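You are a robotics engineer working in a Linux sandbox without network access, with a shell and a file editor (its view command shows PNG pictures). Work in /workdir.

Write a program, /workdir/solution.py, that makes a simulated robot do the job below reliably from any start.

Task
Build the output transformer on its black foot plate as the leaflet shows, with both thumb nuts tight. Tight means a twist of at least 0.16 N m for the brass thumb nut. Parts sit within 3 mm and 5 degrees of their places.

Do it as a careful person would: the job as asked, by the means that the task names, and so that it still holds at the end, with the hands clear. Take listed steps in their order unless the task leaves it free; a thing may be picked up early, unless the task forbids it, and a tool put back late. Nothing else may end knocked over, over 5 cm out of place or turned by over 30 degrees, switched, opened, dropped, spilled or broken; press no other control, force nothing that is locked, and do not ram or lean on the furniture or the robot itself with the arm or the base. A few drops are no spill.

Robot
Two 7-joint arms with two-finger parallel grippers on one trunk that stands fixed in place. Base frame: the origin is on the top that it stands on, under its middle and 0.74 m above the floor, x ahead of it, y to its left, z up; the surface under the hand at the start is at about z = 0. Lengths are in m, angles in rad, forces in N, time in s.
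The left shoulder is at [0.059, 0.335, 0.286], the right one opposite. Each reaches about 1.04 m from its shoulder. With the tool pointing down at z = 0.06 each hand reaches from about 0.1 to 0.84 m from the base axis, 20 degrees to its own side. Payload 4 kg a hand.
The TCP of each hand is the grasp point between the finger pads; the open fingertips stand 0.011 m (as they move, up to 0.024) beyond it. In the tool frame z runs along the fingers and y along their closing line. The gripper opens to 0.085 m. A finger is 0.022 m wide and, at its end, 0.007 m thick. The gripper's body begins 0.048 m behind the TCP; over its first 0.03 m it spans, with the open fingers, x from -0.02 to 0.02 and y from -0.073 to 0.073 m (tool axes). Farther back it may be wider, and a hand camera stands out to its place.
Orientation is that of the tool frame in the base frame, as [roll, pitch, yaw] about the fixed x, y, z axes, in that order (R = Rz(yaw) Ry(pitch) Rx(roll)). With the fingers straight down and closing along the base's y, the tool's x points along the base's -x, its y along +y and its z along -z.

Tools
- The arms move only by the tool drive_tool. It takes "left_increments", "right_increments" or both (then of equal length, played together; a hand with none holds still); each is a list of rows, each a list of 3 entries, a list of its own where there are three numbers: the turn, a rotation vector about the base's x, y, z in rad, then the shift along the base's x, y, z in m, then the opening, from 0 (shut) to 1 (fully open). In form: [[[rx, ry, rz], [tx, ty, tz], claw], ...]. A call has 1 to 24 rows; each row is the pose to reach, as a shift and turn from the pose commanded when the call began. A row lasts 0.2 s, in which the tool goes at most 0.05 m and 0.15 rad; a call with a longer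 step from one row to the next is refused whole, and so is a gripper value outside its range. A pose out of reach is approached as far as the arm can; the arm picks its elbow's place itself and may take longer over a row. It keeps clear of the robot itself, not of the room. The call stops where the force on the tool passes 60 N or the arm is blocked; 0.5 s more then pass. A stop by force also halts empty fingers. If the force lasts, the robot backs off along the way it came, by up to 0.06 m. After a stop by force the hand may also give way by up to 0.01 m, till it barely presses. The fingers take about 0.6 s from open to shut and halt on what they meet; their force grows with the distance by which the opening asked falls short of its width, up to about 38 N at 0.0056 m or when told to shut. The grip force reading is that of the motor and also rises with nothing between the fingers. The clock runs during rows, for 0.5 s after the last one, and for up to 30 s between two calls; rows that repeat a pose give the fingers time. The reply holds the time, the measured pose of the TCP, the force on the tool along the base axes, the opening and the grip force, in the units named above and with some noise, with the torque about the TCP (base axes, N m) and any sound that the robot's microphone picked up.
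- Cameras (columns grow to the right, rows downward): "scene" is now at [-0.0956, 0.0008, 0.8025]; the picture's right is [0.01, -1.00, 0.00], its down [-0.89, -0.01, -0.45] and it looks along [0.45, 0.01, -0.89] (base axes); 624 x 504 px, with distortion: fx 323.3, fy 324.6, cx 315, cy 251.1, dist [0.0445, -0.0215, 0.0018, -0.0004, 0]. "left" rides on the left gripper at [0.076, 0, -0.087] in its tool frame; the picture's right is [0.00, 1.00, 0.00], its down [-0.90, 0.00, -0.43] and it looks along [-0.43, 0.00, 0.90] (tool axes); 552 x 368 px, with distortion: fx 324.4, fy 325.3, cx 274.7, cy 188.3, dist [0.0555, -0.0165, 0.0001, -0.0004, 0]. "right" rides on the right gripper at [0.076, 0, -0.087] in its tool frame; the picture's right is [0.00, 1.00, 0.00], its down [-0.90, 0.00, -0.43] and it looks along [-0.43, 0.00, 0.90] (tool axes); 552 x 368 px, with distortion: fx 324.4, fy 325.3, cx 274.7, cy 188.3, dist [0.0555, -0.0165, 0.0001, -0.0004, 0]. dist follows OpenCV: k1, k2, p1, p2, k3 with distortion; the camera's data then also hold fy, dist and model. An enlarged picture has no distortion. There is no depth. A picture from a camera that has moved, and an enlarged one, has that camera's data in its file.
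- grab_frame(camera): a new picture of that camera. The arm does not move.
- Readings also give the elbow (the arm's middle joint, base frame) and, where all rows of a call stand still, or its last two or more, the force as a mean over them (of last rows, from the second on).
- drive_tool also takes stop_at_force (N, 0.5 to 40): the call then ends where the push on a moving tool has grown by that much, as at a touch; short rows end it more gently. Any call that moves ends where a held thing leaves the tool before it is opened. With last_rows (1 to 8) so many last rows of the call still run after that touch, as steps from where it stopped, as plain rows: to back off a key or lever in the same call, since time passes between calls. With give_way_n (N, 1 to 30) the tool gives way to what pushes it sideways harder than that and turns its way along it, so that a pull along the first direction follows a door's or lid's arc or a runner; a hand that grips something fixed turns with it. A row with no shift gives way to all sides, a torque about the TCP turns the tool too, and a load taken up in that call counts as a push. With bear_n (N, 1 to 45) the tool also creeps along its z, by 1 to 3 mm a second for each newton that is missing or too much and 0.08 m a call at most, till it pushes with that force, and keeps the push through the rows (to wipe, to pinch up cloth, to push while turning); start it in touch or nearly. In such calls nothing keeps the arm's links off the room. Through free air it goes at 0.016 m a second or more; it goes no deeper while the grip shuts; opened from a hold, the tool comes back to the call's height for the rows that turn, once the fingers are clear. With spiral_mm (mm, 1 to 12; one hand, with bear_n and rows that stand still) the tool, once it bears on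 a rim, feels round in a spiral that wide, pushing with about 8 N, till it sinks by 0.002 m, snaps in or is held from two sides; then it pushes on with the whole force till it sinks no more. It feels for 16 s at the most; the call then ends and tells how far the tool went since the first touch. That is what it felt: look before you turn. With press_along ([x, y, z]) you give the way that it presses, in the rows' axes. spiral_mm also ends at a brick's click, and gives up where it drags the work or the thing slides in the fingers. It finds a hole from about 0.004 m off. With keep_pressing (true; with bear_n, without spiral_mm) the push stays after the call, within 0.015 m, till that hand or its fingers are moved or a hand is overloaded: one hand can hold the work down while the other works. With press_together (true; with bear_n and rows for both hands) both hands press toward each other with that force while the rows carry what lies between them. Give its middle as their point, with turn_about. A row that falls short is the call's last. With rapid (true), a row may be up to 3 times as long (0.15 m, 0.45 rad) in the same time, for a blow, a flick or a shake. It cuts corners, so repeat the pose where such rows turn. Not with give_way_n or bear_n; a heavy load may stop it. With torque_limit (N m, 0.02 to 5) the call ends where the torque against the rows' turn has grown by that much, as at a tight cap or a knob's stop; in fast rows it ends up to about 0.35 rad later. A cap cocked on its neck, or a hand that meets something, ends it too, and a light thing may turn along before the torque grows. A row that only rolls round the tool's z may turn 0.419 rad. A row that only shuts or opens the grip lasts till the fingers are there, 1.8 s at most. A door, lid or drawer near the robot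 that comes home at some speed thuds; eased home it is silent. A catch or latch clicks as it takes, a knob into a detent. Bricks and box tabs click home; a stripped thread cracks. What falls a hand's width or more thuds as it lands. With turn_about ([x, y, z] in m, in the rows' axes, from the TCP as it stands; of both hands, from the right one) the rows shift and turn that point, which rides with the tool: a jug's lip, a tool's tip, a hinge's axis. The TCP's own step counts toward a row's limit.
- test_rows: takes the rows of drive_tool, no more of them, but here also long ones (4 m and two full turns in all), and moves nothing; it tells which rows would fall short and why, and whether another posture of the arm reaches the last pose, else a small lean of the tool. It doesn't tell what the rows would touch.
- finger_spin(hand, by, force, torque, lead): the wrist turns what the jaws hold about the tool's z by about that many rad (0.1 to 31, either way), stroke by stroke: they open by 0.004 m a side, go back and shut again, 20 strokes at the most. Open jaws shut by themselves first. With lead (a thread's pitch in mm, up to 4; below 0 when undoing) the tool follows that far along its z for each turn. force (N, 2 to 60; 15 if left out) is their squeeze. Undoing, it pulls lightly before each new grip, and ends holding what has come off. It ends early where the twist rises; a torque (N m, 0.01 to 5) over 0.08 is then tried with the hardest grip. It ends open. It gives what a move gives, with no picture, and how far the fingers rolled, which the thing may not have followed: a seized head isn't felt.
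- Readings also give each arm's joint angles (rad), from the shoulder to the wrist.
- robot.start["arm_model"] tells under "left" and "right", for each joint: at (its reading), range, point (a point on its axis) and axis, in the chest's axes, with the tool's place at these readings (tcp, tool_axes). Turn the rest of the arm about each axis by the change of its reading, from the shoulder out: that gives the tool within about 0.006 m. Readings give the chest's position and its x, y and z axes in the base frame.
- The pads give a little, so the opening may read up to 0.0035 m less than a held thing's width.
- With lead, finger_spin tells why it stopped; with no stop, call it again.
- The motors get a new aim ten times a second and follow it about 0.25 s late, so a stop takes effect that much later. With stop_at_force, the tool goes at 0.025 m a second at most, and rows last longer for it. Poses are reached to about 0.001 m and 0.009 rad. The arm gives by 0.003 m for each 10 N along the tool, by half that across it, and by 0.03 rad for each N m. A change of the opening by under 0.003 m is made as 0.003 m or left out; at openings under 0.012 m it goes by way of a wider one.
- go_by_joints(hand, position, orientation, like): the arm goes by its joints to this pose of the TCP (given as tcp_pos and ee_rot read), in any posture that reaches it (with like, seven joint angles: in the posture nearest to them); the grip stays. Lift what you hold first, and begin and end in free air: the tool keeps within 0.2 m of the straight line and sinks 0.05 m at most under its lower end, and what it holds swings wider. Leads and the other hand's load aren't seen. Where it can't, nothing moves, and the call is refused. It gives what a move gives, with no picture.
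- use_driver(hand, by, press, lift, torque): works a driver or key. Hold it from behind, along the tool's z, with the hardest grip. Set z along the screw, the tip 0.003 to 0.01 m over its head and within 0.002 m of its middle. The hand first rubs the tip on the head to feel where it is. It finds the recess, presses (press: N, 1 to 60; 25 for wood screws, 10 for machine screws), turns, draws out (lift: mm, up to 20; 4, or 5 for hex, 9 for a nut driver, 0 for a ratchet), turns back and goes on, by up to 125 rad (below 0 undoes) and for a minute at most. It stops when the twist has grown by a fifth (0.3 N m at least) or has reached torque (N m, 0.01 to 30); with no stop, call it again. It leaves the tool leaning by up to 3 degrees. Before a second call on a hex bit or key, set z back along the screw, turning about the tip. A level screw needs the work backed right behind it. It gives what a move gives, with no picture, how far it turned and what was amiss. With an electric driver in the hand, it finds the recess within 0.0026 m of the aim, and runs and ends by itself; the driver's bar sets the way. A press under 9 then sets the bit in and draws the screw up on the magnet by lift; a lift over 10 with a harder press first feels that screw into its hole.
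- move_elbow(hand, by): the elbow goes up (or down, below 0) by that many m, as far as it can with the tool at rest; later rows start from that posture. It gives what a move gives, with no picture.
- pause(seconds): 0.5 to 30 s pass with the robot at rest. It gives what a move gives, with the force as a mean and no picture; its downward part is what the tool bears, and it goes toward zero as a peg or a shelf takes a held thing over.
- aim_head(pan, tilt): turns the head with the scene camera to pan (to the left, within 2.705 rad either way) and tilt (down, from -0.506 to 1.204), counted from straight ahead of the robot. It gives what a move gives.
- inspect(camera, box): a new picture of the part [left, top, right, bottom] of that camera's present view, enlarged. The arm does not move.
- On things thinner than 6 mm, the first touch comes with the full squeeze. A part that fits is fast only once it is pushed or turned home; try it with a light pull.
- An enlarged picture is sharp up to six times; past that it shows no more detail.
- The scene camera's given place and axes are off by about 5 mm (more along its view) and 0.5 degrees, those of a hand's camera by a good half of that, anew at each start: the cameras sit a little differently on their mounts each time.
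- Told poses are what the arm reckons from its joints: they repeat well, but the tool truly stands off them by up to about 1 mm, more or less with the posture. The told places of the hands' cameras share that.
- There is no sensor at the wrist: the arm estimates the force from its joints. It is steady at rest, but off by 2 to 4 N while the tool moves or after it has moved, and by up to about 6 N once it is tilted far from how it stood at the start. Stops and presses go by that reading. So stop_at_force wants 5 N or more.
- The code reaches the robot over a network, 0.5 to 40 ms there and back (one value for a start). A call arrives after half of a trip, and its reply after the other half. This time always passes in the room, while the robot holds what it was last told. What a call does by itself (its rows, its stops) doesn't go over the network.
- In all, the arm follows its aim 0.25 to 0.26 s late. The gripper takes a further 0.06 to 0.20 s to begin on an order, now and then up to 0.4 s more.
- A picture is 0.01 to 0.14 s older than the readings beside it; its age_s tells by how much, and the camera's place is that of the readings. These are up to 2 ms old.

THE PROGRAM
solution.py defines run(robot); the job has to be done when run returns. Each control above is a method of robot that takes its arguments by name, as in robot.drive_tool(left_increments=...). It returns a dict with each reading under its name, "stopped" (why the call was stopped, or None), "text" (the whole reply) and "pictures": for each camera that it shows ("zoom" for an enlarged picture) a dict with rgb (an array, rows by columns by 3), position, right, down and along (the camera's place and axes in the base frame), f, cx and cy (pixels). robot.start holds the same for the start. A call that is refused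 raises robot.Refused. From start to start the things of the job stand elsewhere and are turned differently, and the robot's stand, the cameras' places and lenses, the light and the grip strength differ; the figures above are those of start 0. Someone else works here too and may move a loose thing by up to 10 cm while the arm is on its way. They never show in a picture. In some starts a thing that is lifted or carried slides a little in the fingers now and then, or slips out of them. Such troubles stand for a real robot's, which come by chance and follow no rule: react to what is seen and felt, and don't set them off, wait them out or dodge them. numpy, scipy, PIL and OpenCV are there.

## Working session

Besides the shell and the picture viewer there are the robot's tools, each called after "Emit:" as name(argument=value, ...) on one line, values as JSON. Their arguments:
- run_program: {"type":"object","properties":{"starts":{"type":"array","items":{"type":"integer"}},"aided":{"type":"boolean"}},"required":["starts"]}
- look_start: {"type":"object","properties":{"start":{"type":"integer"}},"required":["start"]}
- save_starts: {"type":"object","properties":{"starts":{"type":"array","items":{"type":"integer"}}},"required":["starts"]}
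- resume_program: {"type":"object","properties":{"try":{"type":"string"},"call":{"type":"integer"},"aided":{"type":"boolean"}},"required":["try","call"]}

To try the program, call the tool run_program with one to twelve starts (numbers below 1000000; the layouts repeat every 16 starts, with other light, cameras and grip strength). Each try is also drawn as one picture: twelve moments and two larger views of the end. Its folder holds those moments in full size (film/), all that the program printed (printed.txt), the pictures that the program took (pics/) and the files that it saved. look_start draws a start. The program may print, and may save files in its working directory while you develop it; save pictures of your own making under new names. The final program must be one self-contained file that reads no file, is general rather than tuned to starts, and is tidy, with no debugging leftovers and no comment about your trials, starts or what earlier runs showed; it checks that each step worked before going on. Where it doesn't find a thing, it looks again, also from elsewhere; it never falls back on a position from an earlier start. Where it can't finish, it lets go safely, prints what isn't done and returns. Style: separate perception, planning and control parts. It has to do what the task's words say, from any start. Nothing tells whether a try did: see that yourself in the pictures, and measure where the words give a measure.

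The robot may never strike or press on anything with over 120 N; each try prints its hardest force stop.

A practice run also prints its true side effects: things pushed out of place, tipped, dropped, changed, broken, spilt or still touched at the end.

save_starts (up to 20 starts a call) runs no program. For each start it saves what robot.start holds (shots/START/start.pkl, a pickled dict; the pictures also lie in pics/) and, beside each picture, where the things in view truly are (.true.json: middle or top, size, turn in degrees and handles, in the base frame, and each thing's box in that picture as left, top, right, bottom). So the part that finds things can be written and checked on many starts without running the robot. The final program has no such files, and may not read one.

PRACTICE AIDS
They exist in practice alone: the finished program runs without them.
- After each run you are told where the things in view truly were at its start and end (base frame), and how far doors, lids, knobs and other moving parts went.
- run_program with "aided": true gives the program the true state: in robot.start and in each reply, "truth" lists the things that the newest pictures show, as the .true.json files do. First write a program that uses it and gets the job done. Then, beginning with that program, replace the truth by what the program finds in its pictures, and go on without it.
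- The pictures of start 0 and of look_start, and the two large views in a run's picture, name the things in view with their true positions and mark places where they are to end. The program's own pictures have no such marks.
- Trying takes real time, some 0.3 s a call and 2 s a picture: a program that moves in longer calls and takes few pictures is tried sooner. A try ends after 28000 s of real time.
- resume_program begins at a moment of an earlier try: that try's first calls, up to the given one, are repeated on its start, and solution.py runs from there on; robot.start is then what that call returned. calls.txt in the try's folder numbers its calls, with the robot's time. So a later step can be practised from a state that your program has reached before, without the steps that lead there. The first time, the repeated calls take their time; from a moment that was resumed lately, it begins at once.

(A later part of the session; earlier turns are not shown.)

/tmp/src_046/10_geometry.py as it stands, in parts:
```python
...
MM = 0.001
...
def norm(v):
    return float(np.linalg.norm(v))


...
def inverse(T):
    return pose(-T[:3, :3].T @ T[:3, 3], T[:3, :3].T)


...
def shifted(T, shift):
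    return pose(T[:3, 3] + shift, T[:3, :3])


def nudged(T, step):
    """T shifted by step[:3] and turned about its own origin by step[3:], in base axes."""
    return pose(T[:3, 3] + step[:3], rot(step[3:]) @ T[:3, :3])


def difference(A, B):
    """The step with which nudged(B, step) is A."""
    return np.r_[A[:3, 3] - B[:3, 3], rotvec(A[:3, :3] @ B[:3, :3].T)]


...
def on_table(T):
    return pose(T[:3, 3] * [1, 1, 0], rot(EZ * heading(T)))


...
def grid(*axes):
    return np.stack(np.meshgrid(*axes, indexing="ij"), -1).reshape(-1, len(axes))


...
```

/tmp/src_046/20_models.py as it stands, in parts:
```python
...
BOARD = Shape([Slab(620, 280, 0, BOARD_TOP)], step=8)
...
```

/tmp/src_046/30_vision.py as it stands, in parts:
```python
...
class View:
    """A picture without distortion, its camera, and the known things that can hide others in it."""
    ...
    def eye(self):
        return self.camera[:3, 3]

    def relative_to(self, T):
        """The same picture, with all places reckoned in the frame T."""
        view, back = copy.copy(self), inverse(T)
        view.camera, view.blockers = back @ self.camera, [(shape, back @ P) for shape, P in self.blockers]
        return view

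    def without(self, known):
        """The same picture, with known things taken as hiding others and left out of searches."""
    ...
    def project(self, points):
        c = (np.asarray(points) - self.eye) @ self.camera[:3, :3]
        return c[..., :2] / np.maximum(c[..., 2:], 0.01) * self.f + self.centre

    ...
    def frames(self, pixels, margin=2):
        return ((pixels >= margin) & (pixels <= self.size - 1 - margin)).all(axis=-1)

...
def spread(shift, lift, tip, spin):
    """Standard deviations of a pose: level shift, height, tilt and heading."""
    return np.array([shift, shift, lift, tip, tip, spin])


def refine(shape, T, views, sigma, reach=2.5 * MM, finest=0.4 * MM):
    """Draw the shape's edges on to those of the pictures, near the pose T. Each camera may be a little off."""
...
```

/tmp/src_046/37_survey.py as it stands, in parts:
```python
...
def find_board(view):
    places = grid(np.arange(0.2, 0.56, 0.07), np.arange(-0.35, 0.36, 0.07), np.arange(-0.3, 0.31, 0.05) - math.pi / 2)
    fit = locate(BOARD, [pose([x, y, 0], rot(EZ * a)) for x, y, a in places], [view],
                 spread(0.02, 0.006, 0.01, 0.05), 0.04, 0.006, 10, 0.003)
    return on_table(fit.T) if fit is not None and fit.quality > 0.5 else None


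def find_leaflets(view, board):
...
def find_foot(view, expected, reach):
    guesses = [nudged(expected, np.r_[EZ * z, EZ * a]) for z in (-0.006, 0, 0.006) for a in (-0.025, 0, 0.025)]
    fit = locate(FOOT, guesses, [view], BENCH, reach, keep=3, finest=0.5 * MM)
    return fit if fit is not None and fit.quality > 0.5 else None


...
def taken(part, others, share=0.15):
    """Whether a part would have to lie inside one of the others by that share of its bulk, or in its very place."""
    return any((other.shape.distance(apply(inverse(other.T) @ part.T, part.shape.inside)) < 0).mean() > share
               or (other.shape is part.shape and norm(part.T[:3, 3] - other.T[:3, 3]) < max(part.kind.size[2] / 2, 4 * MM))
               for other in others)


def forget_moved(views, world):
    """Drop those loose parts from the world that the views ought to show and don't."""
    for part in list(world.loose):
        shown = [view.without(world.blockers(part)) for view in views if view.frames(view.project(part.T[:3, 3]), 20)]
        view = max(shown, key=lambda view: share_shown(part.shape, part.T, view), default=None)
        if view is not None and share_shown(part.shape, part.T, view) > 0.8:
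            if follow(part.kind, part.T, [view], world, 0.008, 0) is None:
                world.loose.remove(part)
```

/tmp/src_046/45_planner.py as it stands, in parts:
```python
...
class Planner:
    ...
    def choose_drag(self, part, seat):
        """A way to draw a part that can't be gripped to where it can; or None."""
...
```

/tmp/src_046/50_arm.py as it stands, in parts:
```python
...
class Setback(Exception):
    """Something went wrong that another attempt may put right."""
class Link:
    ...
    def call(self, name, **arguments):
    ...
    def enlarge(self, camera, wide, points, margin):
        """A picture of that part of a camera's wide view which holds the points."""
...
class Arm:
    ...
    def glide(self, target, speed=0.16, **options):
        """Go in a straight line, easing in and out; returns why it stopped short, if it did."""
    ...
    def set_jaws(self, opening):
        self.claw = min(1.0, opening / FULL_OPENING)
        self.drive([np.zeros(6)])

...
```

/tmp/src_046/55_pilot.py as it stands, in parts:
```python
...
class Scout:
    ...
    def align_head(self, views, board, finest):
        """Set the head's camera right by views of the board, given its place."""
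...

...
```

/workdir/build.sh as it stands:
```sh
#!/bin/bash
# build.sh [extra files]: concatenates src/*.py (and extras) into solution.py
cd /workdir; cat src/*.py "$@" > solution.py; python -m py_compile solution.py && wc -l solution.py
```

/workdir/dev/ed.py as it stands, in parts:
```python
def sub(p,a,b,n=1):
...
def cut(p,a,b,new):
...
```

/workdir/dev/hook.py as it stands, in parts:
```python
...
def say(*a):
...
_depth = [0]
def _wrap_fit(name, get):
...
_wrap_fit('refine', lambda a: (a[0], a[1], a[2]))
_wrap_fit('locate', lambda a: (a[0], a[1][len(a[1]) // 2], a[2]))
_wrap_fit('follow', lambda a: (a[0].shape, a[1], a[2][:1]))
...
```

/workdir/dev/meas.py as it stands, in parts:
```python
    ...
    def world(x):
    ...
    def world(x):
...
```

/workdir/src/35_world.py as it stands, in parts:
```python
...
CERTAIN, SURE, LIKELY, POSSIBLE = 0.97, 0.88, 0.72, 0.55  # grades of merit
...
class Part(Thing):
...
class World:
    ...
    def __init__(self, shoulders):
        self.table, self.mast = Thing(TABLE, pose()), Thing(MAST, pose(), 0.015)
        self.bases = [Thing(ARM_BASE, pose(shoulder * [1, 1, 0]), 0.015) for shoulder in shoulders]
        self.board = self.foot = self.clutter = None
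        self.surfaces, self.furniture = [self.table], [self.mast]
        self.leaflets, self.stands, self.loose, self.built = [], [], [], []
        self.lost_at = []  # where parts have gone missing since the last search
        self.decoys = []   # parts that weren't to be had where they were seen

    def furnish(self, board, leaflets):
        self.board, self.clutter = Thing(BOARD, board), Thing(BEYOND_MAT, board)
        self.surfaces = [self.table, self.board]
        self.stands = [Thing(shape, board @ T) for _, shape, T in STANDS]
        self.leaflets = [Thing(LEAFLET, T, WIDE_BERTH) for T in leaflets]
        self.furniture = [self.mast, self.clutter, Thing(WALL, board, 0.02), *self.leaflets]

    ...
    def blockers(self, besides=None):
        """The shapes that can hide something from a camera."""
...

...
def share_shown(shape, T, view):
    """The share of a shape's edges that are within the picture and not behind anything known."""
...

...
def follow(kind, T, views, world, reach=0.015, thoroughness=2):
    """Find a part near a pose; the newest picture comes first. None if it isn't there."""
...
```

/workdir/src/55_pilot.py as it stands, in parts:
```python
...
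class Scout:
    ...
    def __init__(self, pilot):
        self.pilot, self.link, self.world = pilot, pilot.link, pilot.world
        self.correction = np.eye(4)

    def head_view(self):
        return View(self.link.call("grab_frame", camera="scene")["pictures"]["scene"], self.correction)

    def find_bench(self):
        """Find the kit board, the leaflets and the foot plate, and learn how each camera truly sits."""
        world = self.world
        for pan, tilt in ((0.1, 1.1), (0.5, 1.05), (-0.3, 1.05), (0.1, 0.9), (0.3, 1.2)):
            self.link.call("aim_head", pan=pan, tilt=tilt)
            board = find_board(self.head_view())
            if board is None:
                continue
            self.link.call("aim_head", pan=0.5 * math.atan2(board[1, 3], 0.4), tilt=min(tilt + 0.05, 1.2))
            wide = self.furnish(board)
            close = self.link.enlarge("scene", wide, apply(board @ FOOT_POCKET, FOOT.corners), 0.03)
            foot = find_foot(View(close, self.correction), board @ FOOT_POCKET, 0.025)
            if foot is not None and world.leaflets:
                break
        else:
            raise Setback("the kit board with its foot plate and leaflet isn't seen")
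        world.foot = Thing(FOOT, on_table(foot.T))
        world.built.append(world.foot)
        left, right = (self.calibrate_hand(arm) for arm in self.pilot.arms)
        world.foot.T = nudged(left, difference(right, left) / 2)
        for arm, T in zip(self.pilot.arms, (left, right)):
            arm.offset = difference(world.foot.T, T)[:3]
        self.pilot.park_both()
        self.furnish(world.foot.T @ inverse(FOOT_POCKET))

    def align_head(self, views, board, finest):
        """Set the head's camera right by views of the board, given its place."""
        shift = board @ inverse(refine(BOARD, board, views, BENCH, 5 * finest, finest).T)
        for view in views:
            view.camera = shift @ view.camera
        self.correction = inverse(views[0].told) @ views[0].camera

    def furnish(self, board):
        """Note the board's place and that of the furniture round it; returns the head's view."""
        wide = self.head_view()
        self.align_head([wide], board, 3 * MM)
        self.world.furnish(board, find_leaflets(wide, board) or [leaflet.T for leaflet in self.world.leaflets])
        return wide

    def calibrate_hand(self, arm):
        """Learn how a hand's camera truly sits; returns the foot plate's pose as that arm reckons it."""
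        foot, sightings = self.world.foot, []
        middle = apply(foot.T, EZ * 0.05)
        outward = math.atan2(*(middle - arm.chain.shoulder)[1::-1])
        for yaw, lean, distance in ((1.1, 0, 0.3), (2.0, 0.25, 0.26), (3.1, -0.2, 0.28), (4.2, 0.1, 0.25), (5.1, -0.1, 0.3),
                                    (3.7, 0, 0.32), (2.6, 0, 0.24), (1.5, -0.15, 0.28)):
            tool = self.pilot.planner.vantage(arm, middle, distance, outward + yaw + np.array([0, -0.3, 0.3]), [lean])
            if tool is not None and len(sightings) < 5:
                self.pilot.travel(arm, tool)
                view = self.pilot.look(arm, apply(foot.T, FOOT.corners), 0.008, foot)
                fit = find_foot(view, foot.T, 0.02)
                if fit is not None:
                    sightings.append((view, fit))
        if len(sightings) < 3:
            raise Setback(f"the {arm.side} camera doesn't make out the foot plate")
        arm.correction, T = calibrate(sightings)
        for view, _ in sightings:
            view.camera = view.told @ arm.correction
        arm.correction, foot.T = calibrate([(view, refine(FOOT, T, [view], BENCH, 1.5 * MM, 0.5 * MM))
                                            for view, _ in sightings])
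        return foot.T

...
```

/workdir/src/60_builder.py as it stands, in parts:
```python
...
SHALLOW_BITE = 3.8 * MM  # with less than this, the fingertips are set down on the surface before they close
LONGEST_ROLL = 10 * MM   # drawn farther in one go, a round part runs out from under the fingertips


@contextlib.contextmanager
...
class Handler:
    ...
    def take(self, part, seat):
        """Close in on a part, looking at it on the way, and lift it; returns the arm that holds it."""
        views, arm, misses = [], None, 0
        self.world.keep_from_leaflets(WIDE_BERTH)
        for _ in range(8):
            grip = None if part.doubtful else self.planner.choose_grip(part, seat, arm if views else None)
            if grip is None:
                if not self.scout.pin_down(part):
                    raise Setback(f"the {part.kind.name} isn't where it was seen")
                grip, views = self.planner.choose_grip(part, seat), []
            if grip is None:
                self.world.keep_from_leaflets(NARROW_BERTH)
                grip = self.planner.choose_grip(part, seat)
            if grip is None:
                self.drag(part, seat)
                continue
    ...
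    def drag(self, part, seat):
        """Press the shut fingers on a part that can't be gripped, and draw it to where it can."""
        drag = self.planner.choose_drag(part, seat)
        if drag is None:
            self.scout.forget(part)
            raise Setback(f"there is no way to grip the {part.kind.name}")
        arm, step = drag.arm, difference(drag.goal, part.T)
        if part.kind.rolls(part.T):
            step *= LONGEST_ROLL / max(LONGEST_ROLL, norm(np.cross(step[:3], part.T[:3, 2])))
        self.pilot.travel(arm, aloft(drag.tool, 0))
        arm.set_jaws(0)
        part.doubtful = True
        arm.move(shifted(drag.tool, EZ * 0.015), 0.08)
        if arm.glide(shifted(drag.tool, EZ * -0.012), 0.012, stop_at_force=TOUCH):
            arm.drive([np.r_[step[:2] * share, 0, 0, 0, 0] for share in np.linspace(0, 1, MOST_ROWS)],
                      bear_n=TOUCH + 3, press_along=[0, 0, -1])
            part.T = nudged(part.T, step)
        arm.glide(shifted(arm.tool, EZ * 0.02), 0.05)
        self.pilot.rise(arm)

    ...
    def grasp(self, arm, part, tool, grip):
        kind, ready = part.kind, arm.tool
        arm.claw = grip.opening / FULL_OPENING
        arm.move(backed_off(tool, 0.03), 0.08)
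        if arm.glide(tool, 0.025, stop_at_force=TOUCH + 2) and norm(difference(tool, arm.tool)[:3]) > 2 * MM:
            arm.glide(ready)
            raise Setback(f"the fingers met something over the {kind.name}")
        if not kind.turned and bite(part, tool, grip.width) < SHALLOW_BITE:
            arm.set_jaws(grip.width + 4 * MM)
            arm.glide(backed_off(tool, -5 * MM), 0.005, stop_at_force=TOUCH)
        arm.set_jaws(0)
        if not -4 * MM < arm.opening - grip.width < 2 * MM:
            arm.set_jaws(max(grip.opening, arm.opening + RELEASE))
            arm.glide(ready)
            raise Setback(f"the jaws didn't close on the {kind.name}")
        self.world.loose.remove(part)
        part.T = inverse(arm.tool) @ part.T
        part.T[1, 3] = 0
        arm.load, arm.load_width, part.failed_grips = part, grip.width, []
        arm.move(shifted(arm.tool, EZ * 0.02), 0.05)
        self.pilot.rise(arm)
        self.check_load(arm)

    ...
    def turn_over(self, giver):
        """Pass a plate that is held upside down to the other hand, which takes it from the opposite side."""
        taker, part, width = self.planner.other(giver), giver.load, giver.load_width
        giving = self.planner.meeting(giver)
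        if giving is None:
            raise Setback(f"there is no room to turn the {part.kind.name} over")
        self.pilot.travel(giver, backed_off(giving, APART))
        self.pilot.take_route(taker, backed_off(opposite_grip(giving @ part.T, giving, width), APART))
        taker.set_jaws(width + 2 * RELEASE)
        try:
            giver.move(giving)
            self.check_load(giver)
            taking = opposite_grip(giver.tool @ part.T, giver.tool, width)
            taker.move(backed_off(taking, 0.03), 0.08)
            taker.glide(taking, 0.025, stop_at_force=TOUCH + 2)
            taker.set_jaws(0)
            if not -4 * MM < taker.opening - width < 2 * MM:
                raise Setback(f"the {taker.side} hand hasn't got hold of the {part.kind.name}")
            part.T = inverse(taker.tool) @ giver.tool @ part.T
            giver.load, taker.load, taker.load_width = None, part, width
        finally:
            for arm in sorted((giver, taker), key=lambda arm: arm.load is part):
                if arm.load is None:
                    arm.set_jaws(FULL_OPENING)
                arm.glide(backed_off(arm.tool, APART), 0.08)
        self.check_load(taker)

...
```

```bash
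cd /workdir && cat src/50_arm.py; sed -n 122,150p runs/046_start63/log.txt | cut -c1-200; grep -n -B8 -A12 "doesn't go home" runs/046_start60/log.txt | cut -c1-200 | head -60
```

```text
# ======================================================================================
# Control: the robot's arms and cameras
# ======================================================================================

ROW_TIME, MOST_ROWS = 0.2, 24
LONGEST_SWING = np.array([1.1, 1.5, 1.5, 1.5, 1.5, 1.5, 2.6])


class Setback(Exception):
    """Something went wrong that another attempt may put right."""


class Link:
    """The robot and its latest readings."""

    def __init__(self, robot):
        self.robot, self.readings = robot, robot.start

    def call(self, name, **arguments):
        try:
            reply = getattr(self.robot, name)(**arguments)
        except self.robot.Refused as refusal:
            raise Setback(f"{name} was refused: {refusal}") from refusal
        if "left_tcp_pos" in reply:
            self.readings = reply
        return reply

    def enlarge(self, camera, wide, points, margin):
        """A picture of that part of a camera's wide view which holds the points."""
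        pixels = wide.project(points)
        middle = (pixels.min(axis=0) + pixels.max(axis=0)) / 2
        extent = np.ptp(pixels, axis=0) + 2 * margin * wide.scale(points.mean(axis=0))
        half = np.clip((extent / wide.size).max(), 1 / 6, 1) * wide.size / 2
        middle = np.clip(middle, half, wide.size - half)
        box = np.round(np.r_[middle - half, middle + half]).astype(int).tolist()
        return self.call("inspect", camera=camera, box=box)["pictures"]["zoom"]


class Arm:
    """One arm with its hand and camera."""

    def __init__(self, link, side):
        self.link, self.side = link, side
        start = link.robot.start
        self.chain = Chain(start["arm_model"][side], pose(start["chest position"], np.array(start["chest axes"]).T))
        self.correction, self.offset = np.eye(4), np.zeros(3)  # of its camera on the mount, and of its told positions
        self.wide = View(start["pictures"][side])
        self.mount = inverse(self.tool) @ self.wide.camera
        self.claw, self.load, self.load_width, self.parked = 1.0, None, 0.0, False
        self.parking = np.array([0.1 * self.chain.axes[0, 2], -0.2, 0, 1.45, 0, 1.2, 0])
        tool, points, _ = self.chain.forward(self.parking)
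        self.parked_points = np.vstack([np.linspace(a, b, 6) for a, b in
                                        itertools.pairwise([points[1], points[3], points[5], tool[:3, 3]])])

    def reading(self, name):
        return self.link.readings[f"{self.side}_{name}"]

    @property
    def tool(self):
        return pose(self.reading("tcp_pos") + self.offset, Rotation.from_euler("xyz", self.reading("ee_rot")).as_matrix())

    @property
    def joints(self):
        return np.array(self.reading("joint angles"))

    @property
    def opening(self):
        return self.reading("grip_width")

    @property
    def lost_load(self):
        return self.load is not None and self.opening < self.load_width - 5 * MM

    def drive(self, steps, **options):
        """Play steps (shift and turn from where the call begins); returns why it stopped, if it did."""
        rows = [[step[3:].tolist(), step[:3].tolist(), self.claw] for step in steps]
        self.parked = False
        return self.link.call("drive_tool", **{f"{self.side}_increments": rows}, **options)["stopped"]

    def glide(self, target, speed=0.16, **options):
        """Go in a straight line, easing in and out; returns why it stopped short, if it did."""
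        step = difference(target, self.tool)
        count = max(1, math.ceil(max(norm(step[:3]) / speed, norm(step[3:]) / 0.4) / ROW_TIME))
        paces = np.ones(count) if options or count < 3 else np.r_[0.5, np.ones(count - 1), 0.5]
        shares, count = np.r_[0, np.cumsum(paces)] / paces.sum(), len(paces)
        for first in range(0, count, MOST_ROWS):
            stopped = self.drive([step * (s - shares[first]) for s in shares[first + 1:first + 1 + MOST_ROWS]], **options)
            if stopped:
                return stopped
        return None

    def move(self, target, speed=0.16):
        """Glide through free air."""
        for _ in range(2):
            stopped = self.glide(target, speed)
            if stopped:
                raise Setback(f"the {self.side} arm stopped short: {stopped}")
            if norm(difference(target, self.tool)[:3]) < 4 * MM:
                return
        raise Setback(f"the {self.side} arm doesn't reach its goal")

    def swing_to(self, joints, tool=None, halvings=2):
        """Go by the joints, in stages where the way is long or is refused in one go."""
        T = self.chain.forward(joints)[0] if tool is None else shifted(tool, -self.offset)
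        self.parked = False
        if (np.abs(joints - self.joints) < LONGEST_SWING).all():
            try:
                stopped = self.link.call("go_by_joints", hand=self.side, position=T[:3, 3].tolist(), like=joints.tolist(),
                                         orientation=Rotation.from_matrix(T[:3, :3]).as_euler("xyz").tolist())["stopped"]
            except Setback:
                if not halvings:
                    raise
                halvings -= 1
            else:
                if stopped:
                    raise Setback(f"the {self.side} arm stopped short: {stopped}")
                return
        self.swing_to((self.joints + joints) / 2, None, halvings)
        self.swing_to(joints, tool, halvings)

    def set_jaws(self, opening):
        self.claw = min(1.0, opening / FULL_OPENING)
        self.drive([np.zeros(6)])

    def look(self, points, margin, blockers):
        """An enlarged view of the points, with the fingers among what may hide them."""
        tool = self.tool
        self.wide.camera = tool @ self.mount @ self.correction
        picture = self.link.enlarge(self.side, self.wide, np.atleast_2d(points), margin)
        view = View(picture, self.correction, [*blockers, (fingers(max(0.0, self.opening - PAD_GIVE)), tool)])
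        view.camera = shifted(view.camera, self.offset)
        return view
 270.1      [198] drive_tool l {'stop_at_force': 9} [269.2 421.3  32.3] F [2.9, 1.2, 0.8] w 0.0599 q3 0.09 
 271.3      [199] drive_tool l  [269.7 421.2  34.6] F [0.1, 1.7, 2.2] w 0.0 q3 0.09 stopped in row 1 (left hand): the force on the tool passed its limit at 60 N (the readings are from after the stop);
 273.4 !! SETBACK the jaws didn't close on the yellow coil
 273.4 Setback: the jaws didn't close on the yellow coil
 275.5 STEP 4 yellow coil 202
 283.9    follow #98 None
 286.7    follow #99 None
 289.5    follow #100 None
 292.4    follow #101 None
 295.1    follow #102 None
 295.1 !! SETBACK the yellow coil isn't where it was seen
 295.1 Setback: the yellow coil isn't where it was seen
 297.5 STEP 4 yellow coil 215
 300.7    refine #103 q0.95 at [359.79 144.67   0.05] moved [ 0.02 -0.02  0.   -0.03 -0.06 -0.14] 0.4s
 300.7    forgot []
 300.7    pick_out (0, 0.88) 9 2.5s [('yellow coil', [295.0, 340.0, 11.0], 1)] missing []
 300.7    pick_out (1, 0.82) 9 0.1s [] missing []
 300.7    plan yellow coil 1 ('left', 'cost 1.40', 'tilt 7', 'yaw -14', 'open 60', array([ 0. ,  0. , 23.3])) 1.0s
 316.3    follow #107 q0.79 m1.06 at [292.09 337.62  14.5 ] moved [-2.68 -2.54  3.94 -1.77 13.12  0.62] 0.4s
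 316.3    plan yellow coil 1 ('left', 'cost 0.63', 'tilt 8', 'yaw -14', 'open 60', array([ 0. ,  0. , 18.8])) 0.4s
 318.2    follow #108 q0.89 m1.19 at [292.23 337.57  14.5 ] moved [ 0.13 -0.05  0.   -0.37 -0.98  0.76] 0.5s
 318.2    follow #109 q0.84 m1.12 at [292.17 337.58  14.5 ] moved [-0.06  0.01  0.   -0.05  0.34 -0.3 ] 0.8s
 321.7      [233] drive_tool l {'stop_at_force': 9} [294.5 336.4  32.8] F [2.2, -0.1, 1.6] w 0.0605 q3 0.06 
 326.0    find_in_hand #110 q0.88 at [-0.79  1.06 18.82] moved [-0.38  1.06 -0.16 -1.06  0.37 -0.88] 0.6s
 330.5    find_known #111 q0.90 at [300.02 144.66  43.35] moved [0.12 0.32 0.09 1.02 0.1  1.77] 0.6s
 330.5    find_in_hand #113 q0.90 at [-0.61 -0.04 18.76] moved [ 0.18 -1.1  -0.06  2.96  2.83  0.52] 0.4s
 333.2    find_in_hand #114 q0.87 at [-0.07  0.29 19.03] moved [ 0.55  0.33  0.26 -3.56 -0.19 -0.45] 0.8s
 334.3    find_in_hand #115 q0.89 at [-0.2   0.13 18.63] moved [-0.14 -0.16 -0.39  1.11  0.75 -0.93] 0.3s
 335.4    find_in_hand #116 q0.90 at [-0.07 -0.01 18.61] moved [ 0.07 -0.22 -0.22 -0.65 -0.09  1.17] 0.8s
295- 753.3    find_known #209 q0.66 at [251.5  193.37  -5.74] moved [ 1.12 -1.56 -5.56  1.22  0.5  -0.17] 1.3s
296- 753.3    find_in_hand #211 q0.95 at [-0.71  0.03 18.17] moved [-1.43 -0.5   0.04 -2.18 -0.44  0.02] 0.2s
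297- 756.6    find_in_hand #212 q0.84 at [ 0.14  0.58 18.49] moved [ 0.85  0.55  0.32 -1.64 -2.06  0.02] 0.3s
298- 757.5    find_in_hand #213 q0.88 at [ 0.09  0.64 18.36] moved [-0.05  0.05 -0.13 -1.35  0.87  0.01] 0.5s
299- 759.3    find_in_hand #214 q0.88 at [ 0.31  0.56 18.49] moved [ 0.19 -0.05  0.06 -1.34  0.76  0.01] 0.2s
300- 760.3    aim [ 0.19  0.58  0.4   3.45  0.69 -2.87]
301- 762.0      [558] drive_tool r {'stop_at_force': 7} [250.9 251.4 133.2] F [-2.7, -1.5, 2.0] w 0.0133 q3 -0.04 
302- 764.1      [559] drive_tool r {'stop_at_force': 7} [250.8 251.  115.7] F [0.2, -1.8, 2.0] w 0.0133 q3 -0.05 stopped in row 6 (right hand): the force on the tool changed by as much as was asked; t
303: 764.1 !! SETBACK the spacer doesn't go home
304: 764.1 Setback: the spacer doesn't go home
305- 766.8 STEP 9 spacer 560
306- 769.4    find_known #215 q0.75 at [250.67 192.66   0.54] moved [ 0.29 -2.27  0.72 -1.01 -1.3  -8.83] 0.7s
307- 769.4    find_in_hand #217 q0.89 at [-0.27  0.81 19.31] moved [-0.45  0.22  0.86  0.75  0.06 -0.  ] 0.2s
308- 772.6    find_in_hand #218 q0.83 at [ 0.13  0.63 18.57] moved [ 0.4  -0.18 -0.74 -3.48 -0.28  0.03] 0.5s
309- 773.6    find_in_hand #219 q0.86 at [-0.22  0.69 18.46] moved [-0.35  0.06 -0.11  0.12  1.62 -0.  ] 0.7s
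310- 774.6    find_in_hand #220 q0.92 at [ 0.19  0.49 18.32] moved [ 0.23 -0.17 -0.19  0.92 -2.32 -0.  ] 0.8s
311- 775.6    aim [-0.47  0.12 -0.34  1.8  -2.86 -3.5 ]
312- 777.4      [574] drive_tool r {'stop_at_force': 7} [250.3 250.7 138.6] F [0.6, -0.5, 0.8] w 0.0133 q3 -0.05 
313- 779.1      [575] drive_tool r {'stop_at_force': 12} [249.9 251.2 115.4] F [-0.3, -0.6, 0.3] w 0.0133 q3 -0.06 
314- 787.6    find_known #221 q0.89 at [250.37 251.09  97.02] moved [-0.48  0.34 -0.48  0.47 -0.37  0.01] 1.0s
315- 787.6 STEP 10 spacer 583
316- 787.6    plan spacer 1 ('right', 'cost 0.12', 'tilt 0', 'yaw 45', 'open 26', array([ 0.  ,  0.  , 18.55])) 1.3s
```

```bash
cd /workdir && cat > /tmp/e.py <<'E'
exec(open('/workdir/dev/ed.py').read())
# head alignment
sub('src/30_vision.py','''    def relative_to(self, T):''','''    @property
    def correction(self):
        """How the camera truly sits, relative to its told place."""
        return inverse(self.told) @ self.camera

    def relative_to(self, T):''')
sub('src/37_survey.py','''    return on_table(fit.T) if fit is not None and fit.quality > 0.5 else None

''','''    return on_table(refit_board(on_table(fit.T), [view], 3 * MM)) if fit is not None and fit.quality > 0.5 else None


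def refit_board(T, views, finest):
    """The board's pose near T. Its upper and lower edges are easily confused, so several beginnings are tried."""
    shifts = grid((0, -2.7, 2.7), (0, -2.7, 2.7), [0]) * finest
    fits = [refine(BOARD, shifted(T, shift), views, spread(4, 3, 2, 3.3) * finest, 4 * finest, finest) for shift in shifts]
    return max(fits, key=lambda fit: fit.quality).T


def align(views, board, finest):
    """Set the camera of some views right by the board, whose place is given."""
    shift = board @ inverse(refit_board(board, views, finest))
    for view in views:
        view.camera = shift @ view.camera

''')
sub('src/55_pilot.py','''        self.correction = np.eye(4)

    def head_view(self):
        return View(self.link.call("grab_frame", camera="scene")["pictures"]["scene"], self.correction)
''','''
    def head_view(self, board=None):
        """The head's wide view, set right by the board if its place is given."""
        view = View(self.link.call("grab_frame", camera="scene")["pictures"]["scene"])
        if board is not None:
            align([view], board, 3 * MM)
        return view
''')
sub('src/55_pilot.py','find_foot(View(close, self.correction),','find_foot(View(close, wide.correction),')
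cut('src/55_pilot.py','    def align_head(','    def furnish(','')
sub('src/55_pilot.py','''        wide = self.head_view()
        self.align_head([wide], board, 3 * MM)
''','''        wide = self.head_view(board)
''')
sub('src/55_pilot.py','''        wide = self.head_view()
        views = [View(self.link.enlarge("scene", wide, tile.corners, 0.05), self.correction) for tile in tiles]
        self.align_head(views, self.world.board.T, 1.2 * MM)
''','''        wide = self.head_view(self.world.board.T)
        views = [View(self.link.enlarge("scene", wide, tile.corners, 0.05), wide.correction) for tile in tiles]
        align(views, self.world.board.T, 1.2 * MM)
''')
sub('src/55_pilot.py','''FOOT.corners), 0.008, foot)
                fit = find_foot(view, foot.T, 0.02)''','''FOOT.corners), 0.012, foot)
                fit = find_foot(view, foot.T, 0.028)''')
# moved parts and duplicates
cut('src/37_survey.py','def forget_moved(','            if follow(part.kind, part.T, [view], world, 0.008, 0) is None:','''def forget_moved(views, world):
    """Drop those loose parts from the world that the views ought to show and don't, and follow those that were nudged."""
    for part in list(world.loose):
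        shown = [view.without(world.blockers(part)) for view in views if view.frames(view.project(part.T[:3, 3]), 20)]
        view = max(shown, key=lambda view: share_shown(part.shape, part.T, view), default=None)
        if view is not None and share_shown(part.shape, part.T, view) > 0.8:
''')
sub('src/37_survey.py','''            if follow(part.kind, part.T, [view], world, 0.008, 0) is None:
                world.loose.remove(part)''','''            fit = follow(part.kind, part.T, [view], world, 0.008, 0)
            if fit is None or taken(Part(part.kind, fit.T), [other for other in world.loose if other is not part], 0.5):
                world.loose.remove(part)
            elif fit.merit > SURE and norm((fit.T - part.T)[:2, 3]) > 5 * MM:
                part.T = fit.T''')
# closing in two stages
sub('src/50_arm.py','''    def look(self, points, margin, blockers):''','''    def close_on(self, width):
        """Shut the jaws; returns whether they hold something that wide.

        Wide jaws reach farther as they shut, and would strike the bench if the part were gone; so they feel for it first.
        """
        for opening in [width - 7 * MM] * (width > 30 * MM) + [0.0]:
            self.set_jaws(opening)
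            if not -4 * MM < self.opening - width < 2 * MM:
                return False
        return True

    def look(self, points, margin, blockers):''')
sub('src/60_builder.py','''        arm.set_jaws(0)
        if not -4 * MM < arm.opening - grip.width < 2 * MM:
''','''        if not arm.close_on(grip.width):
''')
sub('src/60_builder.py','''            taker.set_jaws(0)
            if not -4 * MM < taker.opening - width < 2 * MM:
''','''            if not taker.close_on(width):
''')
# something unknown beside a part
sub('src/60_builder.py','''            arm.glide(ready)
            raise Setback(f"the fingers met something over the {kind.name}")''','''            arm.glide(ready)
            self.world.lost_at.append(part.T[:3, 3])
            raise Setback(f"the fingers met something over the {kind.name}")''')
sub('src/60_builder.py','''            if grip is None:
                self.drag(part, seat)''','''            if grip is None or len(part.failed_grips) >= MOST_FAILED_GRIPS:
                self.drag(part, seat)''')
sub('src/60_builder.py','''        drag = self.planner.choose_drag(part, seat)
''','''        part.failed_grips = []
        drag = self.planner.choose_drag(part, seat)
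''')
sub('src/60_builder.py','''runs out from under the fingertips
''','''runs out from under the fingertips
MOST_FAILED_GRIPS = 4    # after that many, a part is drawn to another place
''')
sub('src/35_world.py','''# where parts have gone missing since the last search''','''# where parts have gone missing, or something unknown was met, since the last search''')
sub('dev/hook.py','''_wrap_fit('locate',''','''_refit_board = refit_board
def refit_board(T, views, finest):
    _depth[0] += 1
    try: r = _refit_board(T, views, finest)
    finally: _depth[0] -= 1
    say('   refit_board', len(views), difference(r, T) * 1e3); return r
_wrap_fit('locate',''')
E
python /tmp/e.py && grep -n "correction" src/*.py | cut -c1-170; sed -n 1,14p src/60_builder.py; tail -18 src/37_survey.py; grep -n "grip.width\|kind.size" src/45_planner.py | head
```

```text
src/30_vision.py:32:    def __init__(self, picture, correction=np.eye(4), blockers=()):
src/30_vision.py:46:        self.camera = self.told @ correction
src/30_vision.py:55:    def correction(self):
src/30_vision.py:321:        correction, foot = pose(x[:3], rot(x[3:6])), nudged(level, x[6:])
src/30_vision.py:322:        errors = [w @ difference(view.told @ correction @ inverse(view.camera) @ fit.T, foot)
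src/50_arm.py:48:        self.correction, self.offset = np.eye(4), np.zeros(3)  # of its camera on the mount, and of its told positions
src/50_arm.py:141:        self.wide.camera = tool @ self.mount @ self.correction
src/50_arm.py:143:        view = View(picture, self.correction, [*blockers, (fingers(max(0.0, self.opening - PAD_GIVE)), tool)])
src/55_pilot.py:122:            foot = find_foot(View(close, wide.correction), board @ FOOT_POCKET, 0.025)
src/55_pilot.py:158:        arm.correction, T = calibrate(sightings)
src/55_pilot.py:160:            view.camera = view.told @ arm.correction
src/55_pilot.py:161:        arm.correction, foot.T = calibrate([(view, refine(FOOT, T, [view], BENCH, 1.5 * MM, 0.5 * MM))
src/55_pilot.py:169:        views = [View(self.link.enlarge("scene", wide, tile.corners, 0.05), wide.correction) for tile in tiles]


# ======================================================================================
# Control: handling one part
# ======================================================================================

TOUCH = 7  # N
SHALLOW_BITE = 3.8 * MM  # with less than this, the fingertips are set down on the surface before they close
LONGEST_ROLL = 10 * MM   # drawn farther in one go, a round part runs out from under the fingertips
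MOST_FAILED_GRIPS = 4    # after that many, a part is drawn to another place


@contextlib.contextmanager
def shunning(part, grip):
def taken(part, others, share=0.15):
    """Whether a part would have to lie inside one of the others by that share of its bulk, or in its very place."""
    return any((other.shape.distance(apply(inverse(other.T) @ part.T, part.shape.inside)) < 0).mean() > share
               or (other.shape is part.shape and norm(part.T[:3, 3] - other.T[:3, 3]) < max(part.kind.size[2] / 2, 4 * MM))
               for other in others)


def forget_moved(views, world):
    """Drop those loose parts from the world that the views ought to show and don't, and follow those that were nudged."""
    for part in list(world.loose):
        shown = [view.without(world.blockers(part)) for view in views if view.frames(view.project(part.T[:3, 3]), 20)]
        view = max(shown, key=lambda view: share_shown(part.shape, part.T, view), default=None)
        if view is not None and share_shown(part.shape, part.T, view) > 0.8:
            fit = follow(part.kind, part.T, [view], world, 0.008, 0)
            if fit is None or taken(Part(part.kind, fit.T), [other for other in world.loose if other is not part], 0.5):
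                world.loose.remove(part)
            elif fit.merit > SURE and norm((fit.T - part.T)[:2, 3]) > 5 * MM:
                part.T = fit.T
193:            closings = [(rot(R[:, 2] * a) @ unit(across), kind.size[1]) for a in np.radians(np.arange(0, 360, 15))]
194:            closings += [(s * R[:, 2], kind.size[2]) for s in SIDES if kind.rolls(part.T)]
196:            closings = [(s * R @ axis, kind.size @ axis) for axis in kind.closings for s in SIDES]
```

```bash
cd /workdir && ./build.sh dev/hook.py dev/drop2.py && python -m py_compile solution.py && wc -l solution.py
```

```text
2741 solution.py
2741 solution.py
```

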